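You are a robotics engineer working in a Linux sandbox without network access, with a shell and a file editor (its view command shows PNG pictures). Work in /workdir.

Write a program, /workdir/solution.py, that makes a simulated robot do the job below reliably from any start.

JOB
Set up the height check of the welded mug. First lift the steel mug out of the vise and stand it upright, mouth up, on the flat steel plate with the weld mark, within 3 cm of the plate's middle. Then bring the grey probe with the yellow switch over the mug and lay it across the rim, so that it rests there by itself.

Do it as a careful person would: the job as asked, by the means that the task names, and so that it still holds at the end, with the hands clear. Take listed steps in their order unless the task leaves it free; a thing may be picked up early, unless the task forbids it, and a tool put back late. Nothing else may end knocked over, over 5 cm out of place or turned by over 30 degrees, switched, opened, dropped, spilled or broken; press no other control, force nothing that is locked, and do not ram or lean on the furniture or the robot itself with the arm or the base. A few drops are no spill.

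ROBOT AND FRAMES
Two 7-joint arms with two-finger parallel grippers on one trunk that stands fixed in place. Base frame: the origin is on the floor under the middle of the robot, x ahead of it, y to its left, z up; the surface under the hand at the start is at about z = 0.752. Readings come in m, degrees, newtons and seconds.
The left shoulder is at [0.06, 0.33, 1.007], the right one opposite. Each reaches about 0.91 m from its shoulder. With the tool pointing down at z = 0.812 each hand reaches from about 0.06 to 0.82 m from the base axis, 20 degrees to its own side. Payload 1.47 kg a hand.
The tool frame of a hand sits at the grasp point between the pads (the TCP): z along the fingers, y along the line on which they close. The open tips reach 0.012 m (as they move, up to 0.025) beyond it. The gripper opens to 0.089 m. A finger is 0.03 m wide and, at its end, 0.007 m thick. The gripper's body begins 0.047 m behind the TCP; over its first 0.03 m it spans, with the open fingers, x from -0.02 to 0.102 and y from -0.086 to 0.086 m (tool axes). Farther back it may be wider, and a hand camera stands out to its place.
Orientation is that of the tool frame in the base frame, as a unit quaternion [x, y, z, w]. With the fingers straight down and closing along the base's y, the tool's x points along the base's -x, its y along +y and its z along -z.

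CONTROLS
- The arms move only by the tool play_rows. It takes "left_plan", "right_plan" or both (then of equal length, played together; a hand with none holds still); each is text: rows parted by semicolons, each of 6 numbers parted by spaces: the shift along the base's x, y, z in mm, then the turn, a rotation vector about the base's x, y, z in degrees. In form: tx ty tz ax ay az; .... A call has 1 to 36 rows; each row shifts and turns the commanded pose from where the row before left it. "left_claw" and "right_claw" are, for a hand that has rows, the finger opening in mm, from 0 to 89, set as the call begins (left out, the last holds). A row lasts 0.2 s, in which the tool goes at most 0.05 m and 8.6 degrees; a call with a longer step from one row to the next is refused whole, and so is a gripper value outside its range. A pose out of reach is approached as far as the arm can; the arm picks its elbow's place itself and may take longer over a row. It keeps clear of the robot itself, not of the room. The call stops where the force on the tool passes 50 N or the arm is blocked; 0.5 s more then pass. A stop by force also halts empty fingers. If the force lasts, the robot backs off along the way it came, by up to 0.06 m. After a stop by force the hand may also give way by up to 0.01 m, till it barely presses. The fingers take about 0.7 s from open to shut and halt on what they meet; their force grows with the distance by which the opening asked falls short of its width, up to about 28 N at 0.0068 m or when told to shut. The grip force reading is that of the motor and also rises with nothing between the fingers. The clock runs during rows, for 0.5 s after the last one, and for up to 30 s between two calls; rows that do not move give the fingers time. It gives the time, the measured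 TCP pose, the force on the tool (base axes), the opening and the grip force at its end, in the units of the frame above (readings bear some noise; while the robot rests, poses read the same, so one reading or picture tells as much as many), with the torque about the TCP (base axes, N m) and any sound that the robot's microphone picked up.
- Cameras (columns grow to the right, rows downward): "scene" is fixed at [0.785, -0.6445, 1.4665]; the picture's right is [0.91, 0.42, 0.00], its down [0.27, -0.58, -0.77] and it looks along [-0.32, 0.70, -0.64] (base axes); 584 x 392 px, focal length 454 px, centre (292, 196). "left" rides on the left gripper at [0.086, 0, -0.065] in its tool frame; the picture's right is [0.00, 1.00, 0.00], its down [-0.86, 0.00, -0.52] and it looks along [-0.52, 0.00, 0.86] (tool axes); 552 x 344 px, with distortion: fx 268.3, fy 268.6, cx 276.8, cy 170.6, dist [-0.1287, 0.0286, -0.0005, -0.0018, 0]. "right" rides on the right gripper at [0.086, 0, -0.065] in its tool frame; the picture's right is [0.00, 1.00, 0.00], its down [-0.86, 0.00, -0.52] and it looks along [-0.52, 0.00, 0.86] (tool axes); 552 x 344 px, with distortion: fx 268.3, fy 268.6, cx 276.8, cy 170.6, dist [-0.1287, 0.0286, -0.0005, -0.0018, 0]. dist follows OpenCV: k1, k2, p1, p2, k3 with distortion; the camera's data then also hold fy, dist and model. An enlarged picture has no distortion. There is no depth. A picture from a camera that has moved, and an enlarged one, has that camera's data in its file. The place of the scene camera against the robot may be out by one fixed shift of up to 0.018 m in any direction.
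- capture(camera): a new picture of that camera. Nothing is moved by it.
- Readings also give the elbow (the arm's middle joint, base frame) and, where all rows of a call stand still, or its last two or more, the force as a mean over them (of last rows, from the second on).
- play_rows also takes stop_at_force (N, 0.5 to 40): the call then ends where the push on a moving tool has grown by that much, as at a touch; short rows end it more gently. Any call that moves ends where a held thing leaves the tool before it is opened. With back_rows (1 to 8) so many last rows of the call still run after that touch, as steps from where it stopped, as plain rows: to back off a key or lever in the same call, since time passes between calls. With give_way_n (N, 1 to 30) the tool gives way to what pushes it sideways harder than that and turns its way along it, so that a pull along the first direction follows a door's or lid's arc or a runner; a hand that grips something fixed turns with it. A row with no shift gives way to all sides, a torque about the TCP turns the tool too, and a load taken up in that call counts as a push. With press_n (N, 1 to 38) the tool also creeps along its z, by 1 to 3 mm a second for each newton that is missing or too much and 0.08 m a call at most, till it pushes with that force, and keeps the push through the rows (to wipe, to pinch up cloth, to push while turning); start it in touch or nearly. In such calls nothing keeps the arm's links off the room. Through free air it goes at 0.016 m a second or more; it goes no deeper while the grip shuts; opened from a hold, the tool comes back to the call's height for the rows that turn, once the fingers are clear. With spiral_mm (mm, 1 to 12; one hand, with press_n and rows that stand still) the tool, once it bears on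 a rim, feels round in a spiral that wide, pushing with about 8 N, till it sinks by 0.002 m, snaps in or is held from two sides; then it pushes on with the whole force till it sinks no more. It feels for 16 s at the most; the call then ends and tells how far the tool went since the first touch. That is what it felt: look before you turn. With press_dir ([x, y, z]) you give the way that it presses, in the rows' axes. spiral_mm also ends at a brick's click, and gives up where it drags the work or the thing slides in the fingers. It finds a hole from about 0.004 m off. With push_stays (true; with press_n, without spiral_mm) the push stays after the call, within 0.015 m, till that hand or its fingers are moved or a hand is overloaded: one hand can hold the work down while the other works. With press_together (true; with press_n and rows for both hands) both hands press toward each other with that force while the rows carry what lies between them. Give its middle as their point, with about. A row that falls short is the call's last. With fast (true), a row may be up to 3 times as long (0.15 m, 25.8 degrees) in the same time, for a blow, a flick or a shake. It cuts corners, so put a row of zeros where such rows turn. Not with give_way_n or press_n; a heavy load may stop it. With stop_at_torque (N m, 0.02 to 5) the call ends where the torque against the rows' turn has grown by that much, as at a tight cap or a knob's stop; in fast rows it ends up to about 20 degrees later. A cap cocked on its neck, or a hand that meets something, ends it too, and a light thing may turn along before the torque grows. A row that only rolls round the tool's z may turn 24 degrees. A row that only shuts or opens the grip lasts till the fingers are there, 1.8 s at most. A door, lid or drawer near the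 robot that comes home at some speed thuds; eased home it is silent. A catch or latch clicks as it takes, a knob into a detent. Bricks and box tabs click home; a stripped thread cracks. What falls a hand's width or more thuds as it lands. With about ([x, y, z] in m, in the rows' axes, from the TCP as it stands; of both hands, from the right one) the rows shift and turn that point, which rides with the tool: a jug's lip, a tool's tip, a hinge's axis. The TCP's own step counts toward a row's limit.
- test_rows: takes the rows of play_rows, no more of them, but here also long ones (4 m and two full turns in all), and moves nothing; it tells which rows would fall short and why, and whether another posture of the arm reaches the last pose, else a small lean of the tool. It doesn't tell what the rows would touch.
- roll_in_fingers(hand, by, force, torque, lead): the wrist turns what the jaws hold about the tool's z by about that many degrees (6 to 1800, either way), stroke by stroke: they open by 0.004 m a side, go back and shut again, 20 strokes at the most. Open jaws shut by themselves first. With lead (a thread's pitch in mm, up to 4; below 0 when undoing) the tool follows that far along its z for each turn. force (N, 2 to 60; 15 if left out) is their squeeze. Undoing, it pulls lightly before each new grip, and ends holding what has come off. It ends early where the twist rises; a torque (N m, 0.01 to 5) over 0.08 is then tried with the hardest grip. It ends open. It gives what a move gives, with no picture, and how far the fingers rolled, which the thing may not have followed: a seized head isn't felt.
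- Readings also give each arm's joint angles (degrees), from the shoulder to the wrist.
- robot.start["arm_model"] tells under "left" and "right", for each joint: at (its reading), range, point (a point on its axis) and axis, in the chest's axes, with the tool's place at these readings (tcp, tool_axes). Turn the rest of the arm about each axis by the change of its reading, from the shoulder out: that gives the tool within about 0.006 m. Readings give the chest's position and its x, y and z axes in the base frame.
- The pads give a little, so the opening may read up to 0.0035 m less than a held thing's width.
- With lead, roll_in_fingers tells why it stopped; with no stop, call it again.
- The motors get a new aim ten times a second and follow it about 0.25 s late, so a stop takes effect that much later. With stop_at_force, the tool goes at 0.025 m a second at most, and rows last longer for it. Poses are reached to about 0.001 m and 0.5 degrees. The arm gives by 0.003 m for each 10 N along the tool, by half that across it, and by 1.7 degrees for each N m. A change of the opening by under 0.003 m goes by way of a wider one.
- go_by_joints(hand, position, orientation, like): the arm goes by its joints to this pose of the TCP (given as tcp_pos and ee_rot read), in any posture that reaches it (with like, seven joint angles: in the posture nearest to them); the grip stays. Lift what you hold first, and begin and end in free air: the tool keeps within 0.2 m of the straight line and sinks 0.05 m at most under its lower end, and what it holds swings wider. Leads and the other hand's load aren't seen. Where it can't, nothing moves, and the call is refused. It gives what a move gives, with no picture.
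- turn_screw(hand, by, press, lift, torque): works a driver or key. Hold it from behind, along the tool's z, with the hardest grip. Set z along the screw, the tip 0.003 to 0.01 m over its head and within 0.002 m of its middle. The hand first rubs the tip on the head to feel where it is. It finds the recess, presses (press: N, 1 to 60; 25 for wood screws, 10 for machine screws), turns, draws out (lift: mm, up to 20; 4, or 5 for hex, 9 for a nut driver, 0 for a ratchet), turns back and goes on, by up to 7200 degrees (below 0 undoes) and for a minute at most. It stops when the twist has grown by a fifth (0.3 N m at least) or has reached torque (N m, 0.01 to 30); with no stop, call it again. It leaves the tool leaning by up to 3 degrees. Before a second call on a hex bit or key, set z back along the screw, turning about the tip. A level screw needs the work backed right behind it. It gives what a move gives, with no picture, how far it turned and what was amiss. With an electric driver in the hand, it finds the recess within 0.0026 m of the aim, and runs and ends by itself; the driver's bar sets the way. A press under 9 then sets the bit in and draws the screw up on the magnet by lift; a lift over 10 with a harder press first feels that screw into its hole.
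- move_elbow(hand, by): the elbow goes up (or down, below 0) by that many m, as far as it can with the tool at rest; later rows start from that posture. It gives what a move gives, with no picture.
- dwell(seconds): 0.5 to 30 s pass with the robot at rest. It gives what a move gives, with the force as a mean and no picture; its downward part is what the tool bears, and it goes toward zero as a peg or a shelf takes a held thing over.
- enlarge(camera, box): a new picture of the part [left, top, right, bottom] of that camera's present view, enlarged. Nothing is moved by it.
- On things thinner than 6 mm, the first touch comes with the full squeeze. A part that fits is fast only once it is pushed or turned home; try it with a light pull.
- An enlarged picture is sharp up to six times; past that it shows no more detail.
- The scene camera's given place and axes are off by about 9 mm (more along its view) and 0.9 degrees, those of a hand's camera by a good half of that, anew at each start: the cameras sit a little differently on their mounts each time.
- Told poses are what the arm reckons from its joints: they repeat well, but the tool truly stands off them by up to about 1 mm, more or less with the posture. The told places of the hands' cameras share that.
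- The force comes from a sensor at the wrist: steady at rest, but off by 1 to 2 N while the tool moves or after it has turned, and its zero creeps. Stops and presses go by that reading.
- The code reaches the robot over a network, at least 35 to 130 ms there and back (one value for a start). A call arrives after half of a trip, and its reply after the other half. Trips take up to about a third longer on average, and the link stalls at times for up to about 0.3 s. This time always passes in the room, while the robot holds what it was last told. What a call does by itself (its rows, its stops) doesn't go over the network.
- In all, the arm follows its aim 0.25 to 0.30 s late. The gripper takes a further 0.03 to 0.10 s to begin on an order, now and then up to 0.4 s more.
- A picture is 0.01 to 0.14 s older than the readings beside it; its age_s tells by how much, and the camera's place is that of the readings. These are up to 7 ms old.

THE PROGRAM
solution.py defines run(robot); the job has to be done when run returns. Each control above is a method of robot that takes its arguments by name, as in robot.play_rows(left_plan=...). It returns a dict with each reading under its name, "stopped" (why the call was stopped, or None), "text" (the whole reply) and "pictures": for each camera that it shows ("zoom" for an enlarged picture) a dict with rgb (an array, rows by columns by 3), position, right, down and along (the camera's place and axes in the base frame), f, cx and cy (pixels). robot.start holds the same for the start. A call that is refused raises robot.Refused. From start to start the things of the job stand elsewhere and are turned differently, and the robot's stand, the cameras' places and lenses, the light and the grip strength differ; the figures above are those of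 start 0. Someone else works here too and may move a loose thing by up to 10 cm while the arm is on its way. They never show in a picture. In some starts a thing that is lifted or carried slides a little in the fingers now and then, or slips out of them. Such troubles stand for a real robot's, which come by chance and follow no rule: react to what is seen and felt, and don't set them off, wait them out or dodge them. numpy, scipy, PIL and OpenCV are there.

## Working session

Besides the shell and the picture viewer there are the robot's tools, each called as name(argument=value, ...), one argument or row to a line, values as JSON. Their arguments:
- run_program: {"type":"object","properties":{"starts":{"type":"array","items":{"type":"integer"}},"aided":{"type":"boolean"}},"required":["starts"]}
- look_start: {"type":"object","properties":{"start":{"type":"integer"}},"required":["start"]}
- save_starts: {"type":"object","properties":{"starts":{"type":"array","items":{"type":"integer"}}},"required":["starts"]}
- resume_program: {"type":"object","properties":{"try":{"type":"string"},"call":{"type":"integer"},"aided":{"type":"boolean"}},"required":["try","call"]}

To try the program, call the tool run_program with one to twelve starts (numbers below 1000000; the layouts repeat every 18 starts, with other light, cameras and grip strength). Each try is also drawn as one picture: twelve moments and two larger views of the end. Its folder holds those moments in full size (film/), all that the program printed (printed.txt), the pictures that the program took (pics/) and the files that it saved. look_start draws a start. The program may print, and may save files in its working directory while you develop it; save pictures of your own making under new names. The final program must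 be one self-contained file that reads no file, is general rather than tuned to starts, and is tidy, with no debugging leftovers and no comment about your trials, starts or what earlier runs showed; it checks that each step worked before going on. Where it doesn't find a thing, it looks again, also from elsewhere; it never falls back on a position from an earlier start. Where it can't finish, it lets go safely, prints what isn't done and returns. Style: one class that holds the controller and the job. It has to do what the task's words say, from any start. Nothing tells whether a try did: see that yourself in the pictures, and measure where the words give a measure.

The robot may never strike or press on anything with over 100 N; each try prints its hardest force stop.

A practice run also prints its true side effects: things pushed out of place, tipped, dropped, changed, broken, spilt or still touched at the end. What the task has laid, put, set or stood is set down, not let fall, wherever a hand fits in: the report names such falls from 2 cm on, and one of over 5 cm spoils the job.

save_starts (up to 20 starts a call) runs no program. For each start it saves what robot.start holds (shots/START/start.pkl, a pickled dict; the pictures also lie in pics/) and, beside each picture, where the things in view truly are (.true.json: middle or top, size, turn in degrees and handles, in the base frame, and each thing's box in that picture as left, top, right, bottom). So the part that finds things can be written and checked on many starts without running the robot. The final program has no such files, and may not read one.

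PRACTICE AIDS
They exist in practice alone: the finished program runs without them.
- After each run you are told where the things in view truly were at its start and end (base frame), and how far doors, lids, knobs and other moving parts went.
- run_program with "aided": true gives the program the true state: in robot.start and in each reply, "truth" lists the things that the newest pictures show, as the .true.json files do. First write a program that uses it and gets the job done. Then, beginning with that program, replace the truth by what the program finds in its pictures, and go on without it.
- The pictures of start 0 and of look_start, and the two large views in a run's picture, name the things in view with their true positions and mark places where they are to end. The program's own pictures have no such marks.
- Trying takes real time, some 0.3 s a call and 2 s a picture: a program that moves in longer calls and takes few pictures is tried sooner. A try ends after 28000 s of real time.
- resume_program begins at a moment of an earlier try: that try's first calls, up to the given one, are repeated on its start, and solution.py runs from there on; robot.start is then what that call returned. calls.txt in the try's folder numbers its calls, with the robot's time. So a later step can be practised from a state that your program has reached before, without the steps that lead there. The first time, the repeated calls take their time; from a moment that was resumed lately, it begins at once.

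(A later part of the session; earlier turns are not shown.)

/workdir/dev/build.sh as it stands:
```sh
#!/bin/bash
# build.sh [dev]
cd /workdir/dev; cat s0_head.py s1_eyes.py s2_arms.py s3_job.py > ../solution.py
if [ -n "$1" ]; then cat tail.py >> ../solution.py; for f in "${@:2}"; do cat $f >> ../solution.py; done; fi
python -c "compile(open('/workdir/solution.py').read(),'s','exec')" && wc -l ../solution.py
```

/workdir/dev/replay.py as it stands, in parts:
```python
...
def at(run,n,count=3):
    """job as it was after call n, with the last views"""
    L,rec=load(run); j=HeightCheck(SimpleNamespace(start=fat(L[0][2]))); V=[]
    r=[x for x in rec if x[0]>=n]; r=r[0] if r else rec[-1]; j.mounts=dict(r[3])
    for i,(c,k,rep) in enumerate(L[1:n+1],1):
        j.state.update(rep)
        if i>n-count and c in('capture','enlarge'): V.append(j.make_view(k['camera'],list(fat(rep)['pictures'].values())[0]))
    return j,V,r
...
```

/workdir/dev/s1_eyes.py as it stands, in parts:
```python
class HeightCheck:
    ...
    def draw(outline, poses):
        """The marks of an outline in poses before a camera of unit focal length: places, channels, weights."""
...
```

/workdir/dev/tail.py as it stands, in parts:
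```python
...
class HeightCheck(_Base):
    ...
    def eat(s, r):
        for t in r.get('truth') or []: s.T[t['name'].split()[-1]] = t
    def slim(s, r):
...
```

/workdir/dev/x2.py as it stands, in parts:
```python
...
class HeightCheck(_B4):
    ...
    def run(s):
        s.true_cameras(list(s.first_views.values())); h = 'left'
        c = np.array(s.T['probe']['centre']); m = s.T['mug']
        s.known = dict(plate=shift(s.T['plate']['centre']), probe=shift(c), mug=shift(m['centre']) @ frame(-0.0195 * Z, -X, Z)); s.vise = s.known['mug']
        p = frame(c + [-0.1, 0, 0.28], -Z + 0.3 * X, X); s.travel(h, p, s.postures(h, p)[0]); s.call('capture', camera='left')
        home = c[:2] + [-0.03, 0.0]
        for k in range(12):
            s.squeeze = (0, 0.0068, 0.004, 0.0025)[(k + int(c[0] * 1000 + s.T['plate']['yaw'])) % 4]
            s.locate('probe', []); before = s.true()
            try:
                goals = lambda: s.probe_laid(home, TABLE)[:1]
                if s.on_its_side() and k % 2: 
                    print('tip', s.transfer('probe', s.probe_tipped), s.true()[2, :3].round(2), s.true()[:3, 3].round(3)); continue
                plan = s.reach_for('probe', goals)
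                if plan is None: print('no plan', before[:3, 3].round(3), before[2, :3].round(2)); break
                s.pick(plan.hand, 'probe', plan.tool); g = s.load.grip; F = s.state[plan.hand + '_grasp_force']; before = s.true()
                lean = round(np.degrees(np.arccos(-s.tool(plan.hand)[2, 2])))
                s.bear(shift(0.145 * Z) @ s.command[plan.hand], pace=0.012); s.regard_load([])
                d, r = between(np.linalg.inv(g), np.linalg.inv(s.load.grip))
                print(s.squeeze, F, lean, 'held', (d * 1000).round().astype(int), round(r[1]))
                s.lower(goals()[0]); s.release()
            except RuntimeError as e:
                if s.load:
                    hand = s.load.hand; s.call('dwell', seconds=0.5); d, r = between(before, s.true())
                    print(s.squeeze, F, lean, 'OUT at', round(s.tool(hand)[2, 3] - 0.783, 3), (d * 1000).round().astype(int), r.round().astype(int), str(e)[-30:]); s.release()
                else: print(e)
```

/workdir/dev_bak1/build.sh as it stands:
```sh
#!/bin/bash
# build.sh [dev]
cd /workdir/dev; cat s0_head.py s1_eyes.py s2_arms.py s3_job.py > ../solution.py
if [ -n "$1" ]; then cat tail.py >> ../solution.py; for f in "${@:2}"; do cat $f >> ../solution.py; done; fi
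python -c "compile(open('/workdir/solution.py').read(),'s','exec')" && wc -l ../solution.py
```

run_program(
  starts=[0,1,3,9,11,36],
  aided=true,
)

```text
start 0: the program ran to its end; ended at 4 s after 2 calls; force stops 0; side effects: none; picture: runs/015_start0/film.png
truly, at the start (base frame, m): steel mug middle [0.786, -0.089, 0.856], turned 90.0 degrees; weld test plate middle [0.474, -0.21, 0.758], turned 41.0 degrees; laser height probe middle [0.746, 0.07, 0.767], turned 0.0 degrees; clear spatter guard middle [0.722, -0.319, 0.787], turned -96.0 degrees
truly, at the end (base frame, m): steel mug middle [0.786, -0.089, 0.856], turned 90.0 degrees; weld test plate middle [0.474, -0.21, 0.758], turned 41.0 degrees; laser height probe middle [0.746, 0.07, 0.767], turned 0.0 degrees; probe switch middle [0.69, 0.07, 0.789], turned to 0.0 degrees (shut 0.0, open 60.0); pendant stop button middle [0.81, 0.221, 0.836], slid to 0.0 (shut 0.0, open 0.006); pendant enabling button middle [0.755, 0.245, 0.796], slid to -0.0 (shut 0.0, open 0.003); vise jaw middle [0.795, -0.155, 0.822], slid to 0.0 (shut -0.07, open 0.036); RUN key middle [0.738, 0.334, 0.812], slid to -0.0 (shut 0.0, open 0.002); machine vise middle [0.795, -0.149, 0.798], turned -90.0 degrees; HOLD key middle [0.721, 0.356, 0.812], slid to -0.0 (shut 0.0, open 0.002); SPEED key middle [0.761, 0.352, 0.812], slid to -0.0 (shut 0.0, open 0.002); GAS key middle [0.703, 0.379, 0.812], slid to -0.0 (shut 0.0, open 0.002); REC key middle [0.744, 0.374, 0.812], slid to -0.0 (shut 0.0, open 0.002); pendant mode switch middle [0.901, 0.288, 0.826], turned to 0.0 degrees (shut 0.0, open 60.0); teach pendant middle [0.756, 0.388, 0.785], turned -142.0 degrees; RESET key middle [0.784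, 0.37, 0.812], slid to -0.0 (shut 0.0, open 0.002)
truly, parts that move: probe switch turns from 0 (shut) to 60 (open) degrees: 0 at the start, 0 to 0 on the way, 0 at the end; pendant stop button slides from 0 (shut) to 6 (open) mm: 0 at the start, 0 to 0 on the way, 0 at the end; pendant enabling button slides from 0 (shut) to 3 (open) mm: -0 at the start, -0 to -0 on the way, -0 at the end; vise jaw slides from -70 (shut) to 36 (open) mm: 0 at the start, 0 to 0 on the way, 0 at the end; RUN key slides from 0 (shut) to 2 (open) mm: -0 at the start, -0 to -0 on the way, -0 at the end; HOLD key slides from 0 (shut) to 2 (open) mm: -0 at the start, -0 to -0 on the way, -0 at the end; SPEED key slides from 0 (shut) to 2 (open) mm: -0 at the start, -0 to -0 on the way, -0 at the end; GAS key slides from 0 (shut) to 2 (open) mm: -0 at the start, -0 to -0 on the way, -0 at the end
no plan [0.751 0.077 0.767] [0. 0. 1.]

start 1: the program ran to its end; ended at 4 s after 2 calls; force stops 0; side effects: none; picture: runs/015_start1/film.png
truly, at the start (base frame, m): steel mug middle [0.786, -0.089, 0.856], turned 90.0 degrees; weld test plate middle [0.514, -0.061, 0.758], turned -65.0 degrees; laser height probe middle [0.746, 0.07, 0.767], turned 0.0 degrees
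truly, at the end (base frame, m): steel mug middle [0.786, -0.089, 0.856], turned 90.0 degrees; weld test plate middle [0.514, -0.061, 0.758], turned -65.0 degrees; laser height probe middle [0.746, 0.07, 0.767], turned 0.0 degrees; probe switch middle [0.69, 0.07, 0.789], turned to 0.0 degrees (shut 0.0, open 60.0); pendant stop button middle [0.81, 0.221, 0.836], slid to 0.0 (shut 0.0, open 0.006); pendant enabling button middle [0.755, 0.245, 0.796], slid to -0.0 (shut 0.0, open 0.003); vise jaw middle [0.795, -0.155, 0.822], slid to 0.0 (shut -0.07, open 0.036); RUN key middle [0.738, 0.334, 0.812], slid to -0.0 (shut 0.0, open 0.002); machine vise middle [0.795, -0.149, 0.798], turned -90.0 degrees; HOLD key middle [0.721, 0.356, 0.812], slid to -0.0 (shut 0.0, open 0.002); SPEED key middle [0.761, 0.352, 0.812], slid to -0.0 (shut 0.0, open 0.002); GAS key middle [0.703, 0.379, 0.812], slid to -0.0 (shut 0.0, open 0.002); REC key middle [0.744, 0.374, 0.812], slid to -0.0 (shut 0.0, open 0.002); pendant mode switch middle [0.901, 0.288, 0.826], turned to 0.0 degrees (shut 0.0, open 60.0); teach pendant middle [0.756, 0.388, 0.785], turned -142.0 degrees; RESET key middle [0.784, 0.37, 0.812], slid to -0.0 (shut 0.0, open 0.002)
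truly, parts that move: probe switch turns from 0 (shut) to 60 (open) degrees: 0 at the start, 0 to 0 on the way, 0 at the end; pendant stop button slides from 0 (shut) to 6 (open) mm: 0 at the start, 0 to 0 on the way, 0 at the end; pendant enabling button slides from 0 (shut) to 3 (open) mm: -0 at the start, -0 to -0 on the way, -0 at the end; vise jaw slides from -70 (shut) to 36 (open) mm: 0 at the start, 0 to 0 on the way, 0 at the end; RUN key slides from 0 (shut) to 2 (open) mm: -0 at the start, -0 to -0 on the way, -0 at the end; HOLD key slides from 0 (shut) to 2 (open) mm: -0 at the start, -0 to -0 on the way, -0 at the end; SPEED key slides from 0 (shut) to 2 (open) mm: -0 at the start, -0 to -0 on the way, -0 at the end; GAS key slides from 0 (shut) to 2 (open) mm: -0 at the start, -0 to -0 on the way, -0 at the end
no plan [0.751 0.077 0.767] [0. 0. 1.]

start 3: the program ran to its end; ended at 300 s after 168 calls; force stops 0; side effects: none; picture: runs/015_start3/film.png
truly, at the start (base frame, m): steel mug middle [0.786, -0.139, 0.856], turned 90.0 degrees; weld test plate middle [0.537, -0.081, 0.758], turned 131.0 degrees; laser height probe middle [0.745, 0.02, 0.767], turned 0.0 degrees
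truly, at the end (base frame, m): steel mug middle [0.786, -0.139, 0.856], turned 90.0 degrees; weld test plate middle [0.537, -0.081, 0.758], turned 131.0 degrees; laser height probe middle [0.715, 0.02, 0.767], turned -3.0 degrees; probe switch middle [0.66, 0.023, 0.789], turned to 0.0 degrees (shut 0.0, open 60.0); pendant stop button middle [0.81, 0.171, 0.836], slid to 0.0 (shut 0.0, open 0.006); pendant enabling button middle [0.755, 0.195, 0.796], slid to -0.0 (shut 0.0, open 0.003); vise jaw middle [0.795, -0.205, 0.822], slid to 0.0 (shut -0.07, open 0.036); machine vise middle [0.795, -0.199, 0.798], turned -90.0 degrees; RUN key middle [0.738, 0.284, 0.812], slid to -0.0 (shut 0.0, open 0.002); HOLD key middle [0.721, 0.306, 0.812], slid to -0.0 (shut 0.0, open 0.002); SPEED key middle [0.761, 0.302, 0.812], slid to -0.0 (shut 0.0, open 0.002); teach pendant middle [0.756, 0.339, 0.785], turned -142.0 degrees; GAS key middle [0.703, 0.329, 0.812], slid to -0.0 (shut 0.0, open 0.002); REC key middle [0.744, 0.324, 0.812], slid to -0.0 (shut 0.0, open 0.002); RESET key middle [0.784, 0.32, 0.812], slid to -0.0 (shut 0.0, open 0.002); DEL key middle [0.726, 0.347, 0.812], slid to -0.0 (shut 0.0, open 0.002)
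truly, parts that move: probe switch turns from 0 (shut) to 60 (open) degrees: 0 at the start, 0 to 0 on the way, 0 at the end; pendant stop button slides from 0 (shut) to 6 (open) mm: 0 at the start, 0 to 0 on the way, 0 at the end; pendant enabling button slides from 0 (shut) to 3 (open) mm: -0 at the start, -0 to -0 on the way, -0 at the end; vise jaw slides from -70 (shut) to 36 (open) mm: 0 at the start, 0 to 0 on the way, 0 at the end; RUN key slides from 0 (shut) to 2 (open) mm: -0 at the start, -0 to -0 on the way, -0 at the end; HOLD key slides from 0 (shut) to 2 (open) mm: -0 at the start, -0 to -0 on the way, -0 at the end; SPEED key slides from 0 (shut) to 2 (open) mm: -0 at the start, -0 to -0 on the way, -0 at the end; GAS key slides from 0 (shut) to 2 (open) mm: -0 at the start, -0 to -0 on the way, -0 at the end
0 28.1 32 held [1 0 1] 0
0.0068 21.9 24 OUT at 0.073 [-2 -1  0] [0 0 0] obe slipped out of the fingers
0.004 14.0 24 held [ 0 -1  0] 0
0.0025 8.5 24 held [ 0 -1  0] 0
0 27.9 24 held [ 0 -1  1] 0
0.0068 21.6 24 OUT at 0.086 [-1  2  0] [0 0 2] obe slipped out of the fingers
0.004 13.6 24 held [-11  -1  24] 0
0.004 13.6 24 OUT at 0.11 [ 10 -15   5] [-87  27 -30] obe slipped out of the fingers
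tip True [0. 0. 1.] [0.559 0.101 0.767]
0 27.7 24 held [0 0 0] 0
0.0068 22.3 24 held [0 0 1] 0
0.004 14.3 24 held [ 0 -1  0] 0
0.0025 8.5 24 OUT at 0.094 [-1  0  0] [ 0  0 -2] obe slipped out of the fingers

start 9: the program ran to its end; ended at 141 s after 97 calls; force stops 0; side effects: probe is still touched; picture: runs/015_start9/film.png
truly, at the start (base frame, m): steel mug middle [0.686, -0.089, 0.856], turned 90.0 degrees; weld test plate middle [0.412, 0.035, 0.758], turned 41.0 degrees; laser height probe middle [0.646, 0.07, 0.767], turned 0.0 degrees; probe switch middle [0.59, 0.07, 0.789], turned to 0.0 degrees (shut 0.0, open 60.0); GAS key middle [0.603, 0.379, 0.812], slid to -0.0 (shut 0.0, open 0.002); HOLD key middle [0.621, 0.356, 0.812], slid to -0.0 (shut 0.0, open 0.002); clear spatter guard middle [0.622, -0.319, 0.787], turned -96.0 degrees; pendant enabling button middle [0.655, 0.245, 0.796], slid to -0.0 (shut 0.0, open 0.003); CLEAR key middle [0.586, 0.401, 0.812], slid to -0.0 (shut 0.0, open 0.002)
truly, at the end (base frame, m): steel mug middle [0.686, -0.089, 0.856], turned 90.0 degrees; weld test plate middle [0.412, 0.035, 0.758], turned 41.0 degrees; laser height probe middle [0.646, 0.069, 0.767], turned 0.0 degrees; probe switch middle [0.59, 0.07, 0.789], turned to 0.0 degrees (shut 0.0, open 60.0); pendant stop button middle [0.71, 0.221, 0.836], slid to 0.0 (shut 0.0, open 0.006); pendant enabling button middle [0.655, 0.245, 0.796], slid to -0.0 (shut 0.0, open 0.003); machine vise middle [0.695, -0.149, 0.798], turned -90.0 degrees; vise jaw middle [0.695, -0.155, 0.822], slid to 0.0 (shut -0.07, open 0.036); RUN key middle [0.638, 0.334, 0.812], slid to -0.0 (shut 0.0, open 0.002); pendant mode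 switch middle [0.801, 0.288, 0.826], turned to 0.0 degrees (shut 0.0, open 60.0); teach pendant middle [0.656, 0.388, 0.785], turned -142.0 degrees; SPEED key middle [0.661, 0.352, 0.812], slid to -0.0 (shut 0.0, open 0.002); HOLD key middle [0.621, 0.356, 0.812], slid to -0.0 (shut 0.0, open 0.002); RESET key middle [0.684, 0.37, 0.812], slid to -0.0 (shut 0.0, open 0.002); REC key middle [0.644, 0.374, 0.812], slid to -0.0 (shut 0.0, open 0.002); GAS key middle [0.603, 0.379, 0.812], slid to -0.0 (shut 0.0, open 0.002)
truly, parts that move: probe switch turns from 0 (shut) to 60 (open) degrees: 0 at the start, 0 to 0 on the way, 0 at the end; GAS key slides from 0 (shut) to 2 (open) mm: -0 at the start, -0 to -0 on the way, -0 at the end; HOLD key slides from 0 (shut) to 2 (open) mm: -0 at the start, -0 to -0 on the way, -0 at the end; pendant enabling button slides from 0 (shut) to 3 (open) mm: -0 at the start, -0 to -0 on the way, -0 at the end; CLEAR key slides from 0 (shut) to 2 (open) mm: -0 at the start, -0 to -0 on the way, -0 at the end; pendant stop button slides from 0 (shut) to 6 (open) mm: 0 at the start, 0 to 0 on the way, 0 at the end; vise jaw slides from -70 (shut) to 36 (open) mm: 0 at the start, 0 to 0 on the way, 0 at the end; RUN key slides from 0 (shut) to 2 (open) mm: -0 at the start, -0 to -0 on the way, -0 at the end
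the fingers met something on the way to the probe
the fingers met something on the way to the probe
the fingers met something on the way to the probe
the fingers met something on the way to the probe
the fingers met something on the way to the probe
the fingers met something on the way to the probe
the fingers met something on the way to the probe
the fingers met something on the way to the probe
the fingers met something on the way to the probe
the fingers met something on the way to the probe
the fingers met something on the way to the probe
the fingers met something on the way to the probe

start 11: the program ran to its end; ended at 4 s after 2 calls; force stops 0; side effects: none; picture: runs/015_start11/film.png
truly, at the start (base frame, m): steel mug middle [0.786, -0.039, 0.856], turned 90.0 degrees; weld test plate middle [0.543, -0.033, 0.758], turned -106.0 degrees; laser height probe middle [0.746, 0.12, 0.767], turned 0.0 degrees
truly, at the end (base frame, m): steel mug middle [0.786, -0.039, 0.856], turned 90.0 degrees; weld test plate middle [0.543, -0.033, 0.758], turned -106.0 degrees; laser height probe middle [0.746, 0.12, 0.767], turned 0.0 degrees; probe switch middle [0.69, 0.12, 0.789], turned to 0.0 degrees (shut 0.0, open 60.0); pendant stop button middle [0.81, 0.271, 0.836], slid to 0.0 (shut 0.0, open 0.006); pendant enabling button middle [0.755, 0.295, 0.796], slid to -0.0 (shut 0.0, open 0.003); vise jaw middle [0.795, -0.105, 0.822], slid to 0.0 (shut -0.07, open 0.036); RUN key middle [0.738, 0.384, 0.812], slid to -0.0 (shut 0.0, open 0.002); machine vise middle [0.795, -0.099, 0.798], turned -90.0 degrees; HOLD key middle [0.721, 0.406, 0.812], slid to -0.0 (shut 0.0, open 0.002); SPEED key middle [0.761, 0.402, 0.812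], slid to -0.0 (shut 0.0, open 0.002); GAS key middle [0.703, 0.429, 0.812], slid to -0.0 (shut 0.0, open 0.002); REC key middle [0.744, 0.424, 0.812], slid to -0.0 (shut 0.0, open 0.002); pendant mode switch middle [0.901, 0.338, 0.826], turned to 0.0 degrees (shut 0.0, open 60.0); teach pendant middle [0.756, 0.438, 0.785], turned -142.0 degrees; RESET key middle [0.784, 0.42, 0.812], slid to -0.0 (shut 0.0, open 0.002)
truly, parts that move: probe switch turns from 0 (shut) to 60 (open) degrees: 0 at the start, 0 to 0 on the way, 0 at the end; pendant stop button slides from 0 (shut) to 6 (open) mm: 0 at the start, 0 to 0 on the way, 0 at the end; pendant enabling button slides from 0 (shut) to 3 (open) mm: -0 at the start, -0 to -0 on the way, -0 at the end; vise jaw slides from -70 (shut) to 36 (open) mm: 0 at the start, 0 to 0 on the way, 0 at the end; RUN key slides from 0 (shut) to 2 (open) mm: -0 at the start, -0 to -0 on the way, -0 at the end; HOLD key slides from 0 (shut) to 2 (open) mm: -0 at the start, -0 to -0 on the way, -0 at the end; SPEED key slides from 0 (shut) to 2 (open) mm: -0 at the start, -0 to -0 on the way, -0 at the end; GAS key slides from 0 (shut) to 2 (open) mm: -0 at the start, -0 to -0 on the way, -0 at the end
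no plan [0.751 0.127 0.767] [0. 0. 1.]

start 36: the program ran to its end; ended at 173 s after 97 calls; force stops 0; side effects: none; picture: runs/015_start36/film.png
truly, at the start (base frame, m): steel mug middle [0.786, -0.089, 0.856], turned 90.0 degrees; weld test plate middle [0.474, -0.21, 0.758], turned 41.0 degrees; laser height probe middle [0.745, 0.07, 0.767], turned 0.0 degrees; probe switch middle [0.69, 0.07, 0.789], turned to 0.0 degrees (shut 0.0, open 60.0)
truly, at the end (base frame, m): steel mug middle [0.786, -0.089, 0.856], turned 90.0 degrees; weld test plate middle [0.474, -0.21, 0.758], turned 41.0 degrees; laser height probe middle [0.728, -0.007, 0.776], turned 9.0 degrees; probe switch middle [0.671, -0.016, 0.763], turned to 0.4 degrees (shut 0.0, open 60.0); pendant stop button middle [0.81, 0.221, 0.836], slid to 0.0 (shut 0.0, open 0.006); pendant enabling button middle [0.755, 0.245, 0.796], slid to -0.0 (shut 0.0, open 0.003); vise jaw middle [0.795, -0.155, 0.822], slid to 0.0 (shut -0.07, open 0.036); machine vise middle [0.795, -0.149, 0.798], turned -90.0 degrees; RUN key middle [0.738, 0.334, 0.812], slid to -0.0 (shut 0.0, open 0.002); HOLD key middle [0.721, 0.356, 0.812], slid to -0.0 (shut 0.0, open 0.002); SPEED key middle [0.761, 0.352, 0.812], slid to -0.0 (shut 0.0, open 0.002); teach pendant middle [0.756, 0.389, 0.785], turned -142.0 degrees; GAS key middle [0.703, 0.379, 0.812], slid to -0.0 (shut 0.0, open 0.002); REC key middle [0.744, 0.374, 0.812], slid to -0.0 (shut 0.0, open 0.002); RESET key middle [0.784, 0.37, 0.812], slid to -0.0 (shut 0.0, open 0.002); DEL key middle [0.726, 0.397, 0.812], slid to -0.0 (shut 0.0, open 0.002)
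truly, parts that move: probe switch turns from 0 (shut) to 60 (open) degrees: 0 at the start, 0 to 0.4 on the way, 0.4 at the end; pendant stop button slides from 0 (shut) to 6 (open) mm: 0 at the start, 0 to 0 on the way, 0 at the end; pendant enabling button slides from 0 (shut) to 3 (open) mm: -0 at the start, -0 to -0 on the way, -0 at the end; vise jaw slides from -70 (shut) to 36 (open) mm: 0 at the start, 0 to 0 on the way, 0 at the end; RUN key slides from 0 (shut) to 2 (open) mm: -0 at the start, -0 to -0 on the way, -0 at the end; HOLD key slides from 0 (shut) to 2 (open) mm: -0 at the start, -0 to -0 on the way, -0 at the end; SPEED key slides from 0 (shut) to 2 (open) mm: -0 at the start, -0 to -0 on the way, -0 at the end; GAS key slides from 0 (shut) to 2 (open) mm: -0 at the start, -0 to -0 on the way, -0 at the end
0.004 16.4 32 held [1 0 0] 0
0.0025 8.8 24 held [0 1 2] 3
0 28.1 24 held [0 1 0] 0
0.0068 27.2 24 OUT at 0.065 [-2  0  0] [ 0  0 -1] obe slipped out of the fingers
0.004 16.2 24 held [ 0  0 -1] 0
0.0025 11.3 24 held [-1  2  3] 3
0 27.7 24 OUT at 0.115 [ 13 -77  10] [178  16 -14] obe slipped out of the fingers
no plan [ 0.72  -0.008  0.777] [-0.16 -0.01 -0.99]
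```

```bash
cd /workdir/dev && sed -i "s/for t in r.get('truth') or \[\]: s.T\[t\['name'\].split()\[-1\]\] = t/for t in r.get('truth') or []: s.T[t['name'].split()[-1] if 'mode' not in t['name'] else 'm'] = t/" tail.py && sed -i "s/(0, 0.0068, 0.004, 0.0025)/(0.007, 0.005, 0.007, 0.005)/; s/range(12)/range(16)/; s/if s.on_its_side() and k % 2:/if s.on_its_side():/" x2.py && ./build.sh dev x2.py
```

```text
1274 ../solution.py
```

run_program(
  starts=[0,1,3,9,11,36],
  aided=true,
)

```text
start 0: the program ran to its end; ended at 398 s after 222 calls; force stops 0; side effects: none; picture: runs/016_start0/film.png
truly, at the start (base frame, m): steel mug middle [0.786, -0.089, 0.856], turned 90.0 degrees; weld test plate middle [0.474, -0.21, 0.758], turned 41.0 degrees; laser height probe middle [0.746, 0.07, 0.767], turned 0.0 degrees; clear spatter guard middle [0.722, -0.319, 0.787], turned -96.0 degrees
truly, at the end (base frame, m): steel mug middle [0.786, -0.089, 0.856], turned 90.0 degrees; weld test plate middle [0.474, -0.21, 0.758], turned 41.0 degrees; laser height probe middle [0.717, 0.081, 0.776], turned -3.0 degrees; probe switch middle [0.658, 0.085, 0.763], turned to 0.0 degrees (shut 0.0, open 60.0); pendant stop button middle [0.81, 0.221, 0.836], slid to 0.0 (shut 0.0, open 0.006); pendant enabling button middle [0.755, 0.245, 0.796], slid to -0.0 (shut 0.0, open 0.003); vise jaw middle [0.795, -0.155, 0.822], slid to 0.0 (shut -0.07, open 0.036); machine vise middle [0.795, -0.149, 0.798], turned -90.0 degrees; RUN key middle [0.738, 0.334, 0.812], slid to -0.0 (shut 0.0, open 0.002); HOLD key middle [0.721, 0.356, 0.812], slid to -0.0 (shut 0.0, open 0.002); SPEED key middle [0.761, 0.352, 0.812], slid to -0.0 (shut 0.0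, open 0.002); pendant mode switch middle [0.901, 0.288, 0.826], turned to 0.0 degrees (shut 0.0, open 60.0); teach pendant middle [0.756, 0.388, 0.785], turned -142.0 degrees; GAS key middle [0.703, 0.379, 0.812], slid to -0.0 (shut 0.0, open 0.002); REC key middle [0.744, 0.374, 0.812], slid to -0.0 (shut 0.0, open 0.002); RESET key middle [0.784, 0.37, 0.812], slid to -0.0 (shut 0.0, open 0.002)
truly, parts that move: probe switch turns from 0 (shut) to 60 (open) degrees: 0 at the start, 0 to 0.1 on the way, 0 at the end; pendant stop button slides from 0 (shut) to 6 (open) mm: 0 at the start, 0 to 0 on the way, 0 at the end; pendant enabling button slides from 0 (shut) to 3 (open) mm: -0 at the start, -0 to -0 on the way, -0 at the end; vise jaw slides from -70 (shut) to 36 (open) mm: 0 at the start, 0 to 0 on the way, 0 at the end; RUN key slides from 0 (shut) to 2 (open) mm: -0 at the start, -0 to -0 on the way, -0 at the end; HOLD key slides from 0 (shut) to 2 (open) mm: -0 at the start, -0 to -0 on the way, -0 at the end; SPEED key slides from 0 (shut) to 2 (open) mm: -0 at the start, -0 to -0 on the way, -0 at the end; GAS key slides from 0 (shut) to 2 (open) mm: -0 at the start, -0 to -0 on the way, -0 at the end
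0.005 16.7 32 held [-1  0 -1] 0
0.007 27.9 24 held [-1 -1  1] 2
0.005 16.5 24 held [0 0 0] 0
0.007 27.6 24 held [-1  1  4] 4
0.005 16.9 24 OUT at 0.065 [-1  0  0] [0 0 0] obe slipped out of the fingers
0.007 27.5 24 held [0 0 2] 2
0.005 16.2 24 OUT at 0.08 [-2  1  0] [0 0 0] obe slipped out of the fingers
0.007 27.4 24 held [ 0  0 -1] 0
0.005 16.6 24 held [1 0 0] 0
0.007 27.3 24 held [0 0 0] 0
0.005 16.8 24 OUT at 0.078 [-3  1  0] [0 0 1] obe slipped out of the fingers
0.007 27.7 24 OUT at 0.118 [29  3  5] [89 17 16] obe slipped out of the fingers
0.005 27.7 24 OUT at 0.018 [-161 -161    5] [82 37 -9] obe slipped out of the fingers
0.007 27.1 15 held [-1  0 -1] 0
0.005 16.6 23 held [0 0 0] 0
0.007 26.8 23 OUT at 0.086 [ 2 11  0] [ 0  0 -4] obe slipped out of the fingers

start 1: the program ran to its end; ended at 238 s after 156 calls; force stops 0; side effects: none; picture: runs/016_start1/film.png
truly, at the start (base frame, m): steel mug middle [0.786, -0.089, 0.856], turned 90.0 degrees; weld test plate middle [0.514, -0.061, 0.758], turned -65.0 degrees; laser height probe middle [0.746, 0.07, 0.767], turned 0.0 degrees
truly, at the end (base frame, m): steel mug middle [0.786, -0.089, 0.856], turned 90.0 degrees; weld test plate middle [0.514, -0.061, 0.758], turned -65.0 degrees; laser height probe middle [0.807, 0.16, 0.772], turned -14.0 degrees; pendant stop button middle [0.821, 0.222, 0.836], slid to 0.0 (shut 0.0, open 0.006); probe switch middle [0.748, 0.152, 0.772], turned to 0.5 degrees (shut 0.0, open 60.0); pendant enabling button middle [0.764, 0.242, 0.796], slid to -0.0 (shut 0.0, open 0.003); pendant mode switch middle [0.907, 0.293, 0.826], turned to 0.0 degrees (shut 0.0, open 60.0); RUN key middle [0.743, 0.33, 0.812], slid to -0.0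 (shut 0.0, open 0.002); teach pendant middle [0.757, 0.386, 0.785], turned -139.0 degrees; SPEED key middle [0.764, 0.349, 0.812], slid to -0.0 (shut 0.0, open 0.002); HOLD key middle [0.724, 0.352, 0.812], slid to -0.0 (shut 0.0, open 0.002); RESET key middle [0.786, 0.368, 0.812], slid to -0.0 (shut 0.0, open 0.002); REC key middle [0.746, 0.371, 0.812], slid to -0.0 (shut 0.0, open 0.002); MOTOR key middle [0.808, 0.387, 0.812], slid to -0.0 (shut 0.0, open 0.002); X plus key middle [0.767, 0.39, 0.812], slid to -0.0 (shut 0.0, open 0.002); GAS key middle [0.705, 0.373, 0.812], slid to -0.0 (shut 0.0, open 0.002)
truly, parts that move: probe switch turns from 0 (shut) to 60 (open) degrees: 0 at the start, 0 to 0.5 on the way, 0.5 at the end; pendant stop button slides from 0 (shut) to 6 (open) mm: 0 at the start, 0 to 0 on the way, 0 at the end; pendant enabling button slides from 0 (shut) to 3 (open) mm: -0 at the start, -0 to -0 on the way, -0 at the end; vise jaw slides from -70 (shut) to 36 (open) mm: 0 at the start, 0 to 0 on the way, 0 at the end; RUN key slides from 0 (shut) to 2 (open) mm: -0 at the start, -0 to -0 on the way, -0 at the end; HOLD key slides from 0 (shut) to 2 (open) mm: -0 at the start, -0 to -0 on the way, -0 at the end; SPEED key slides from 0 (shut) to 2 (open) mm: -0 at the start, -0 to -0 on the way, -0 at the end; GAS key slides from 0 (shut) to 2 (open) mm: -0 at the start, -0 to -0 on the way, -0 at the end
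0.005 19.4 32 OUT at 0.104 [ 9 -3  0] [ 0  0 -2] obe slipped out of the fingers
0.007 28.0 32 held [0 1 2] 3
0.005 19.6 24 OUT at 0.114 [46 54 10] [-175   31   14] obe slipped out of the fingers
0.007 27.5 23 OUT at 0.103 [38 31 -5] [-87  24   8] obe slipped out of the fingers
the fingers met something on the way to the probe
the fingers met something on the way to the probe
the fingers met something on the way to the probe
the fingers met something on the way to the probe
the fingers met something on the way to the probe
the fingers met something on the way to the probe
0.005 27.5 23 OUT at 0.102 [8 8 0] [0 0 5] obe slipped out of the fingers
the fingers met something on the way to the probe
the fingers met something on the way to the probe
the fingers met something on the way to the probe
the fingers met something on the way to the probe
the fingers met something on the way to the probe

start 3: the program ran to its end; ended at 396 s after 214 calls; force stops 0; side effects: none; picture: runs/016_start3/film.png
truly, at the start (base frame, m): steel mug middle [0.786, -0.139, 0.856], turned 90.0 degrees; weld test plate middle [0.537, -0.081, 0.758], turned 131.0 degrees; laser height probe middle [0.745, 0.02, 0.767], turned 0.0 degrees
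truly, at the end (base frame, m): steel mug middle [0.786, -0.139, 0.856], turned 90.0 degrees; weld test plate middle [0.537, -0.081, 0.758], turned 131.0 degrees; laser height probe middle [0.714, 0.018, 0.767], turned 3.0 degrees; probe switch middle [0.659, 0.015, 0.789], turned to 0.0 degrees (shut 0.0, open 60.0); pendant stop button middle [0.81, 0.171, 0.836], slid to 0.0 (shut 0.0, open 0.006); pendant enabling button middle [0.755, 0.195, 0.796], slid to -0.0 (shut 0.0, open 0.003); vise jaw middle [0.795, -0.205, 0.822], slid to 0.0 (shut -0.07, open 0.036); machine vise middle [0.795, -0.199, 0.798], turned -90.0 degrees; RUN key middle [0.738, 0.284, 0.812], slid to -0.0 (shut 0.0, open 0.002); HOLD key middle [0.721, 0.306, 0.812], slid to -0.0 (shut 0.0, open 0.002); SPEED key middle [0.761, 0.302, 0.812], slid to -0.0 (shut 0.0, open 0.002); teach pendant middle [0.756, 0.339, 0.785], turned -142.0 degrees; GAS key middle [0.703, 0.329, 0.812], slid to -0.0 (shut 0.0, open 0.002); REC key middle [0.744, 0.324, 0.812], slid to -0.0 (shut 0.0, open 0.002); RESET key middle [0.784, 0.32, 0.812], slid to -0.0 (shut 0.0, open 0.002); DEL key middle [0.726, 0.347, 0.812], slid to -0.0 (shut 0.0, open 0.002)
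truly, parts that move: probe switch turns from 0 (shut) to 60 (open) degrees: 0 at the start, 0 to 0 on the way, 0 at the end; pendant stop button slides from 0 (shut) to 6 (open) mm: 0 at the start, 0 to 0 on the way, 0 at the end; pendant enabling button slides from 0 (shut) to 3 (open) mm: -0 at the start, -0 to -0 on the way, -0 at the end; vise jaw slides from -70 (shut) to 36 (open) mm: 0 at the start, 0 to 0 on the way, 0 at the end; RUN key slides from 0 (shut) to 2 (open) mm: -0 at the start, -0 to -0 on the way, -0 at the end; HOLD key slides from 0 (shut) to 2 (open) mm: -0 at the start, -0 to -0 on the way, -0 at the end; SPEED key slides from 0 (shut) to 2 (open) mm: -0 at the start, -0 to -0 on the way, -0 at the end; GAS key slides from 0 (shut) to 2 (open) mm: -0 at the start, -0 to -0 on the way, -0 at the end
0.007 25.0 32 held [1 0 1] 0
0.005 16.3 24 held [0 0 1] 0
0.007 24.4 24 held [0 0 0] 0
0.005 16.4 24 OUT at 0.146 [ 68 -15   5] [90 -1 -1] obe slipped out of the fingers
tip True [0. 0. 1.] [0.56  0.129 0.767]
the probe has moved away from the hand
0.007 25.1 24 held [-1  0  3] 4
0.005 16.5 24 held [0 0 0] 0
0.007 24.6 24 OUT at 0.139 [47  5  0] [  0   0 -12] obe slipped out of the fingers
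0.005 17.1 32 held [ 1 -1  0] 0
0.007 25.2 24 held [ 0 -1  0] 0
0.005 16.6 24 held [ 0 -1  0] 0
0.007 22.0 24 held [0 0 2] 3
0.005 17.1 24 held [0 0 0] 0
0.007 25.0 24 held [0 0 0] 0
0.005 16.4 24 OUT at 0.081 [ 0 -3 -1] [0 0 5] obe slipped out of the fingers

start 9: the program ran to its end; ended at 387 s after 222 calls; force stops 0; side effects: none; picture: runs/016_start9/film.png
truly, at the start (base frame, m): steel mug middle [0.686, -0.089, 0.856], turned 90.0 degrees; weld test plate middle [0.412, 0.035, 0.758], turned 41.0 degrees; laser height probe middle [0.646, 0.07, 0.767], turned 0.0 degrees; probe switch middle [0.59, 0.07, 0.789], turned to 0.0 degrees (shut 0.0, open 60.0); GAS key middle [0.603, 0.379, 0.812], slid to -0.0 (shut 0.0, open 0.002); HOLD key middle [0.621, 0.356, 0.812], slid to -0.0 (shut 0.0, open 0.002); clear spatter guard middle [0.622, -0.319, 0.787], turned -96.0 degrees; pendant enabling button middle [0.655, 0.245, 0.796], slid to -0.0 (shut 0.0, open 0.003); CLEAR key middle [0.586, 0.401, 0.812], slid to -0.0 (shut 0.0, open 0.002)
truly, at the end (base frame, m): steel mug middle [0.686, -0.089, 0.856], turned 90.0 degrees; weld test plate middle [0.412, 0.035, 0.758], turned 41.0 degrees; laser height probe middle [0.634, 0.059, 0.772], turned -21.0 degrees; probe switch middle [0.575, 0.059, 0.772], turned to 0.0 degrees (shut 0.0, open 60.0); pendant stop button middle [0.71, 0.221, 0.836], slid to 0.0 (shut 0.0, open 0.006); pendant enabling button middle [0.655, 0.245, 0.796], slid to -0.0 (shut 0.0, open 0.003); vise jaw middle [0.695, -0.155, 0.822], slid to 0.0 (shut -0.07, open 0.036); machine vise middle [0.695, -0.149, 0.798], turned -90.0 degrees; RUN key middle [0.638, 0.334, 0.812], slid to -0.0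 (shut 0.0, open 0.002); HOLD key middle [0.621, 0.356, 0.812], slid to -0.0 (shut 0.0, open 0.002); SPEED key middle [0.661, 0.352, 0.812], slid to -0.0 (shut 0.0, open 0.002); teach pendant middle [0.656, 0.388, 0.785], turned -142.0 degrees; REC key middle [0.644, 0.374, 0.812], slid to -0.0 (shut 0.0, open 0.002); GAS key middle [0.603, 0.379, 0.812], slid to -0.0 (shut 0.0, open 0.002); RESET key middle [0.684, 0.37, 0.812], slid to -0.0 (shut 0.0, open 0.002); DEL key middle [0.626, 0.397, 0.812], slid to -0.0 (shut 0.0, open 0.002)
truly, parts that move: probe switch turns from 0 (shut) to 60 (open) degrees: 0 at the start, 0 to 0 on the way, 0 at the end; GAS key slides from 0 (shut) to 2 (open) mm: -0 at the start, -0 to -0 on the way, -0 at the end; HOLD key slides from 0 (shut) to 2 (open) mm: -0 at the start, -0 to -0 on the way, -0 at the end; pendant enabling button slides from 0 (shut) to 3 (open) mm: -0 at the start, -0 to -0 on the way, -0 at the end; CLEAR key slides from 0 (shut) to 2 (open) mm: -0 at the start, -0 to -0 on the way, -0 at the end; pendant stop button slides from 0 (shut) to 6 (open) mm: 0 at the start, 0 to 0 on the way, 0 at the end; vise jaw slides from -70 (shut) to 36 (open) mm: 0 at the start, 0 to 0 on the way, 0 at the end; RUN key slides from 0 (shut) to 2 (open) mm: -0 at the start, -0 to -0 on the way, -0 at the end
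0.005 12.6 8 held [0 0 0] 0
0.007 15.2 8 held [-1  0  0] 0
0.005 13.4 8 held [-1  0 -1] 0
0.007 15.7 8 held [0 1 0] 0
0.005 12.7 8 held [0 0 0] 0
0.007 15.3 8 held [0 0 0] 0
0.005 13.4 8 held [1 1 0] 0
0.007 15.7 8 held [1 1 0] 0
0.005 13.0 8 held [0 1 0] 0
0.007 15.8 8 held [ 0  1 -1] 0
0.005 13.8 8 held [-1  0  5] 3
0.007 15.2 8 OUT at 0.066 [-1  0  0] [ 0  0 -2] obe slipped out of the fingers
0.005 13.2 8 OUT at 0.083 [-4 -1  0] [ 0  0 -1] obe slipped out of the fingers
0.007 18.1 8 held [0 0 0] 0
0.005 13.6 8 held [0 1 0] 0
0.007 15.7 8 OUT at 0.104 [19 -8  5] [ 89 -16 -17] obe slipped out of the fingers

start 11: the program ran to its end; ended at 369 s after 217 calls; force stops 0; side effects: none; picture: runs/016_start11/film.png
truly, at the start (base frame, m): steel mug middle [0.786, -0.039, 0.856], turned 90.0 degrees; weld test plate middle [0.543, -0.033, 0.758], turned -106.0 degrees; laser height probe middle [0.746, 0.12, 0.767], turned 0.0 degrees
truly, at the end (base frame, m): steel mug middle [0.786, -0.039, 0.856], turned 90.0 degrees; weld test plate middle [0.543, -0.033, 0.758], turned -106.0 degrees; laser height probe middle [0.716, 0.12, 0.767], turned 1.0 degrees; probe switch middle [0.66, 0.119, 0.789], turned to 0.0 degrees (shut 0.0, open 60.0); pendant stop button middle [0.81, 0.271, 0.836], slid to 0.0 (shut 0.0, open 0.006); pendant enabling button middle [0.755, 0.295, 0.796], slid to -0.0 (shut 0.0, open 0.003); vise jaw middle [0.795, -0.105, 0.822], slid to 0.0 (shut -0.07, open 0.036); machine vise middle [0.795, -0.099, 0.798], turned -90.0 degrees; RUN key middle [0.738, 0.384, 0.812], slid to -0.0 (shut 0.0, open 0.002); HOLD key middle [0.721, 0.406, 0.812], slid to -0.0 (shut 0.0, open 0.002); SPEED key middle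 [0.761, 0.402, 0.812], slid to -0.0 (shut 0.0, open 0.002); teach pendant middle [0.756, 0.438, 0.785], turned -142.0 degrees; pendant mode switch middle [0.901, 0.338, 0.826], turned to 0.0 degrees (shut 0.0, open 60.0); GAS key middle [0.703, 0.429, 0.812], slid to -0.0 (shut 0.0, open 0.002); REC key middle [0.744, 0.424, 0.812], slid to -0.0 (shut 0.0, open 0.002); RESET key middle [0.784, 0.42, 0.812], slid to -0.0 (shut 0.0, open 0.002)
truly, parts that move: probe switch turns from 0 (shut) to 60 (open) degrees: 0 at the start, 0 to 0 on the way, 0 at the end; pendant stop button slides from 0 (shut) to 6 (open) mm: 0 at the start, 0 to 0 on the way, 0 at the end; pendant enabling button slides from 0 (shut) to 3 (open) mm: -0 at the start, -0 to -0 on the way, -0 at the end; vise jaw slides from -70 (shut) to 36 (open) mm: 0 at the start, 0 to 0 on the way, 0 at the end; RUN key slides from 0 (shut) to 2 (open) mm: -0 at the start, -0 to -0 on the way, -0 at the end; HOLD key slides from 0 (shut) to 2 (open) mm: -0 at the start, -0 to -0 on the way, -0 at the end; SPEED key slides from 0 (shut) to 2 (open) mm: -0 at the start, -0 to -0 on the way, -0 at the end; GAS key slides from 0 (shut) to 2 (open) mm: -0 at the start, -0 to -0 on the way, -0 at the end
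0.007 22.2 24 held [0 1 1] 0
0.005 14.0 24 held [0 1 0] 0
0.007 21.9 24 OUT at 0.117 [30 20  5] [-89 -16  17] obe slipped out of the fingers
0.005 21.9 24 OUT at 0.087 [ 3 -1  0] [ 0  0 -1] obe slipped out of the fingers
0.007 21.9 24 OUT at 0.124 [109   5  -5] [ 88  22 -10] obe slipped out of the fingers
0.005 13.9 40 OUT at 0.067 [2 0 0] [0 0 2] obe slipped out of the fingers
0.007 22.2 40 OUT at 0.064 [ 1 -1  0] [0 0 0] obe slipped out of the fingers
0.005 14.5 40 held [-2  2  2] 4
0.007 21.6 24 OUT at 0.109 [15 24  0] [  0   0 -43] obe slipped out of the fingers
0.005 14.1 24 held [ 0  1 -1] 0
0.007 22.3 24 held [1 1 0] 0
0.005 13.9 24 OUT at 0.07 [ 1 -2  0] [0 0 0] obe slipped out of the fingers
0.007 19.7 24 held [-2  1  5] 7
0.005 13.9 24 OUT at 0.068 [1 0 0] [0 0 1] obe slipped out of the fingers
0.007 19.8 24 held [0 0 0] 0
0.005 14.3 24 held [-1  2  2] 3

start 36: the program ran to its end; ended at 302 s after 176 calls; force stops 0; side effects: pendant is still touched; picture: runs/016_start36/film.png
truly, at the start (base frame, m): steel mug middle [0.786, -0.089, 0.856], turned 90.0 degrees; weld test plate middle [0.474, -0.21, 0.758], turned 41.0 degrees; laser height probe middle [0.745, 0.07, 0.767], turned 0.0 degrees; probe switch middle [0.69, 0.07, 0.789], turned to 0.0 degrees (shut 0.0, open 60.0)
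truly, at the end (base frame, m): steel mug middle [0.786, -0.089, 0.856], turned 90.0 degrees; weld test plate middle [0.474, -0.21, 0.758], turned 41.0 degrees; laser height probe middle [0.795, 0.171, 0.772], turned -24.0 degrees; pendant stop button middle [0.814, 0.222, 0.836], slid to 0.0 (shut 0.0, open 0.006); probe switch middle [0.736, 0.173, 0.772], turned to 0.1 degrees (shut 0.0, open 60.0); pendant enabling button middle [0.757, 0.244, 0.796], slid to -0.0 (shut 0.0, open 0.003); RUN key middle [0.74, 0.333, 0.812], slid to -0.0 (shut 0.0, open 0.002); teach pendant middle [0.757, 0.388, 0.785], turned -141.0 degrees; SPEED key middle [0.762, 0.351, 0.812], slid to -0.0 (shut 0.0, open 0.002); HOLD key middle [0.722, 0.355, 0.812], slid to -0.0 (shut 0.0, open 0.002); RESET key middle [0.785, 0.369, 0.812], slid to -0.0 (shut 0.0, open 0.002); REC key middle [0.744, 0.373, 0.812], slid to -0.0 (shut 0.0, open 0.002); MOTOR key middle [0.807, 0.388, 0.812], slid to -0.0 (shut 0.0, open 0.002); GAS key middle [0.704, 0.377, 0.812], slid to -0.0 (shut 0.0, open 0.002); X plus key middle [0.767, 0.392, 0.812], slid to -0.0 (shut 0.0, open 0.002); DEL key middle [0.726, 0.396, 0.812], slid to -0.0 (shut 0.0, open 0.002)
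truly, parts that move: probe switch turns from 0 (shut) to 60 (open) degrees: 0 at the start, 0 to 0.1 on the way, 0.1 at the end; pendant stop button slides from 0 (shut) to 6 (open) mm: 0 at the start, 0 to 0 on the way, 0 at the end; pendant enabling button slides from 0 (shut) to 3 (open) mm: -0 at the start, -0 to -0 on the way, -0 at the end; vise jaw slides from -70 (shut) to 36 (open) mm: 0 at the start, 0 to 0 on the way, 0 at the end; RUN key slides from 0 (shut) to 2 (open) mm: -0 at the start, -0 to -0 on the way, -0 at the end; HOLD key slides from 0 (shut) to 2 (open) mm: -0 at the start, -0 to -0 on the way, -0 at the end; SPEED key slides from 0 (shut) to 2 (open) mm: -0 at the start, -0 to -0 on the way, -0 at the end; GAS key slides from 0 (shut) to 2 (open) mm: -0 at the start, -0 to -0 on the way, -0 at the end
0.007 27.7 32 held [0 1 1] 0
0.005 16.4 24 held [0 1 0] 0
0.007 27.0 24 held [-2  0  3] 5
0.005 16.7 24 held [ 0  0 -1] 0
0.007 27.6 24 held [0 1 0] 0
0.005 17.1 24 held [ 0  1 -1] 0
0.007 26.8 24 held [ 1 -1 -1] 0
0.005 17.0 24 OUT at 0.147 [ 82 105   5] [ 89 -19 -19] obe slipped out of the fingers
the fingers met something on the way to the probe
the fingers met something on the way to the probe
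the fingers met something on the way to the probe
the fingers met something on the way to the probe
the fingers met something on the way to the probe
the fingers met something on the way to the probe
the fingers met something on the way to the probe
the fingers met something on the way to the probe
```

```bash
cd /workdir/dev && cat mont.py && python - <<'EOF'
from replay import *
ims=[]
for run,n in (('014_start11',84),('014_start11',157),('014_start3',85)):
    j,V,r=at(run,n)
    for v in V: ims.append(cv2.resize(draw(j,v,[]),(560,360)))
cv2.imwrite('/tmp/m.png',np.vstack([np.hstack(ims[i:i+3]) for i in (0,3,6)]))
EOF
```

```text
import sys,pickle,cv2,numpy as np
def mont(ims,cols=3,w=552,labels=None):
    out=[]
    for i,im in enumerate(ims):
        h=int(im.shape[0]*w/im.shape[1]); im=cv2.resize(im,(w,h),interpolation=cv2.INTER_AREA if w<im.shape[1] else cv2.INTER_CUBIC)
        cv2.putText(im,str(labels[i] if labels else i),(4,18),0,0.55,(0,255,255),2); out.append(im)
    H=max(i.shape[0] for i in out)
    out=[np.pad(i,((0,H-i.shape[0]),(0,0),(0,0))) for i in out]
    while len(out)%cols: out.append(out[0]*0)
    return np.vstack([np.hstack(out[i:i+cols]) for i in range(0,len(out),cols)])
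if __name__=='__main__':
    L=pickle.load(open(sys.argv[1],'rb'))
    idx=[int(a) for a in sys.argv[2:]] or range(len(L))
    cv2.imwrite('/workdir/pics/m.png',mont([L[i]['pic']['rgb'][:,:,::-1].copy() for i in idx],labels=list(idx)))
```

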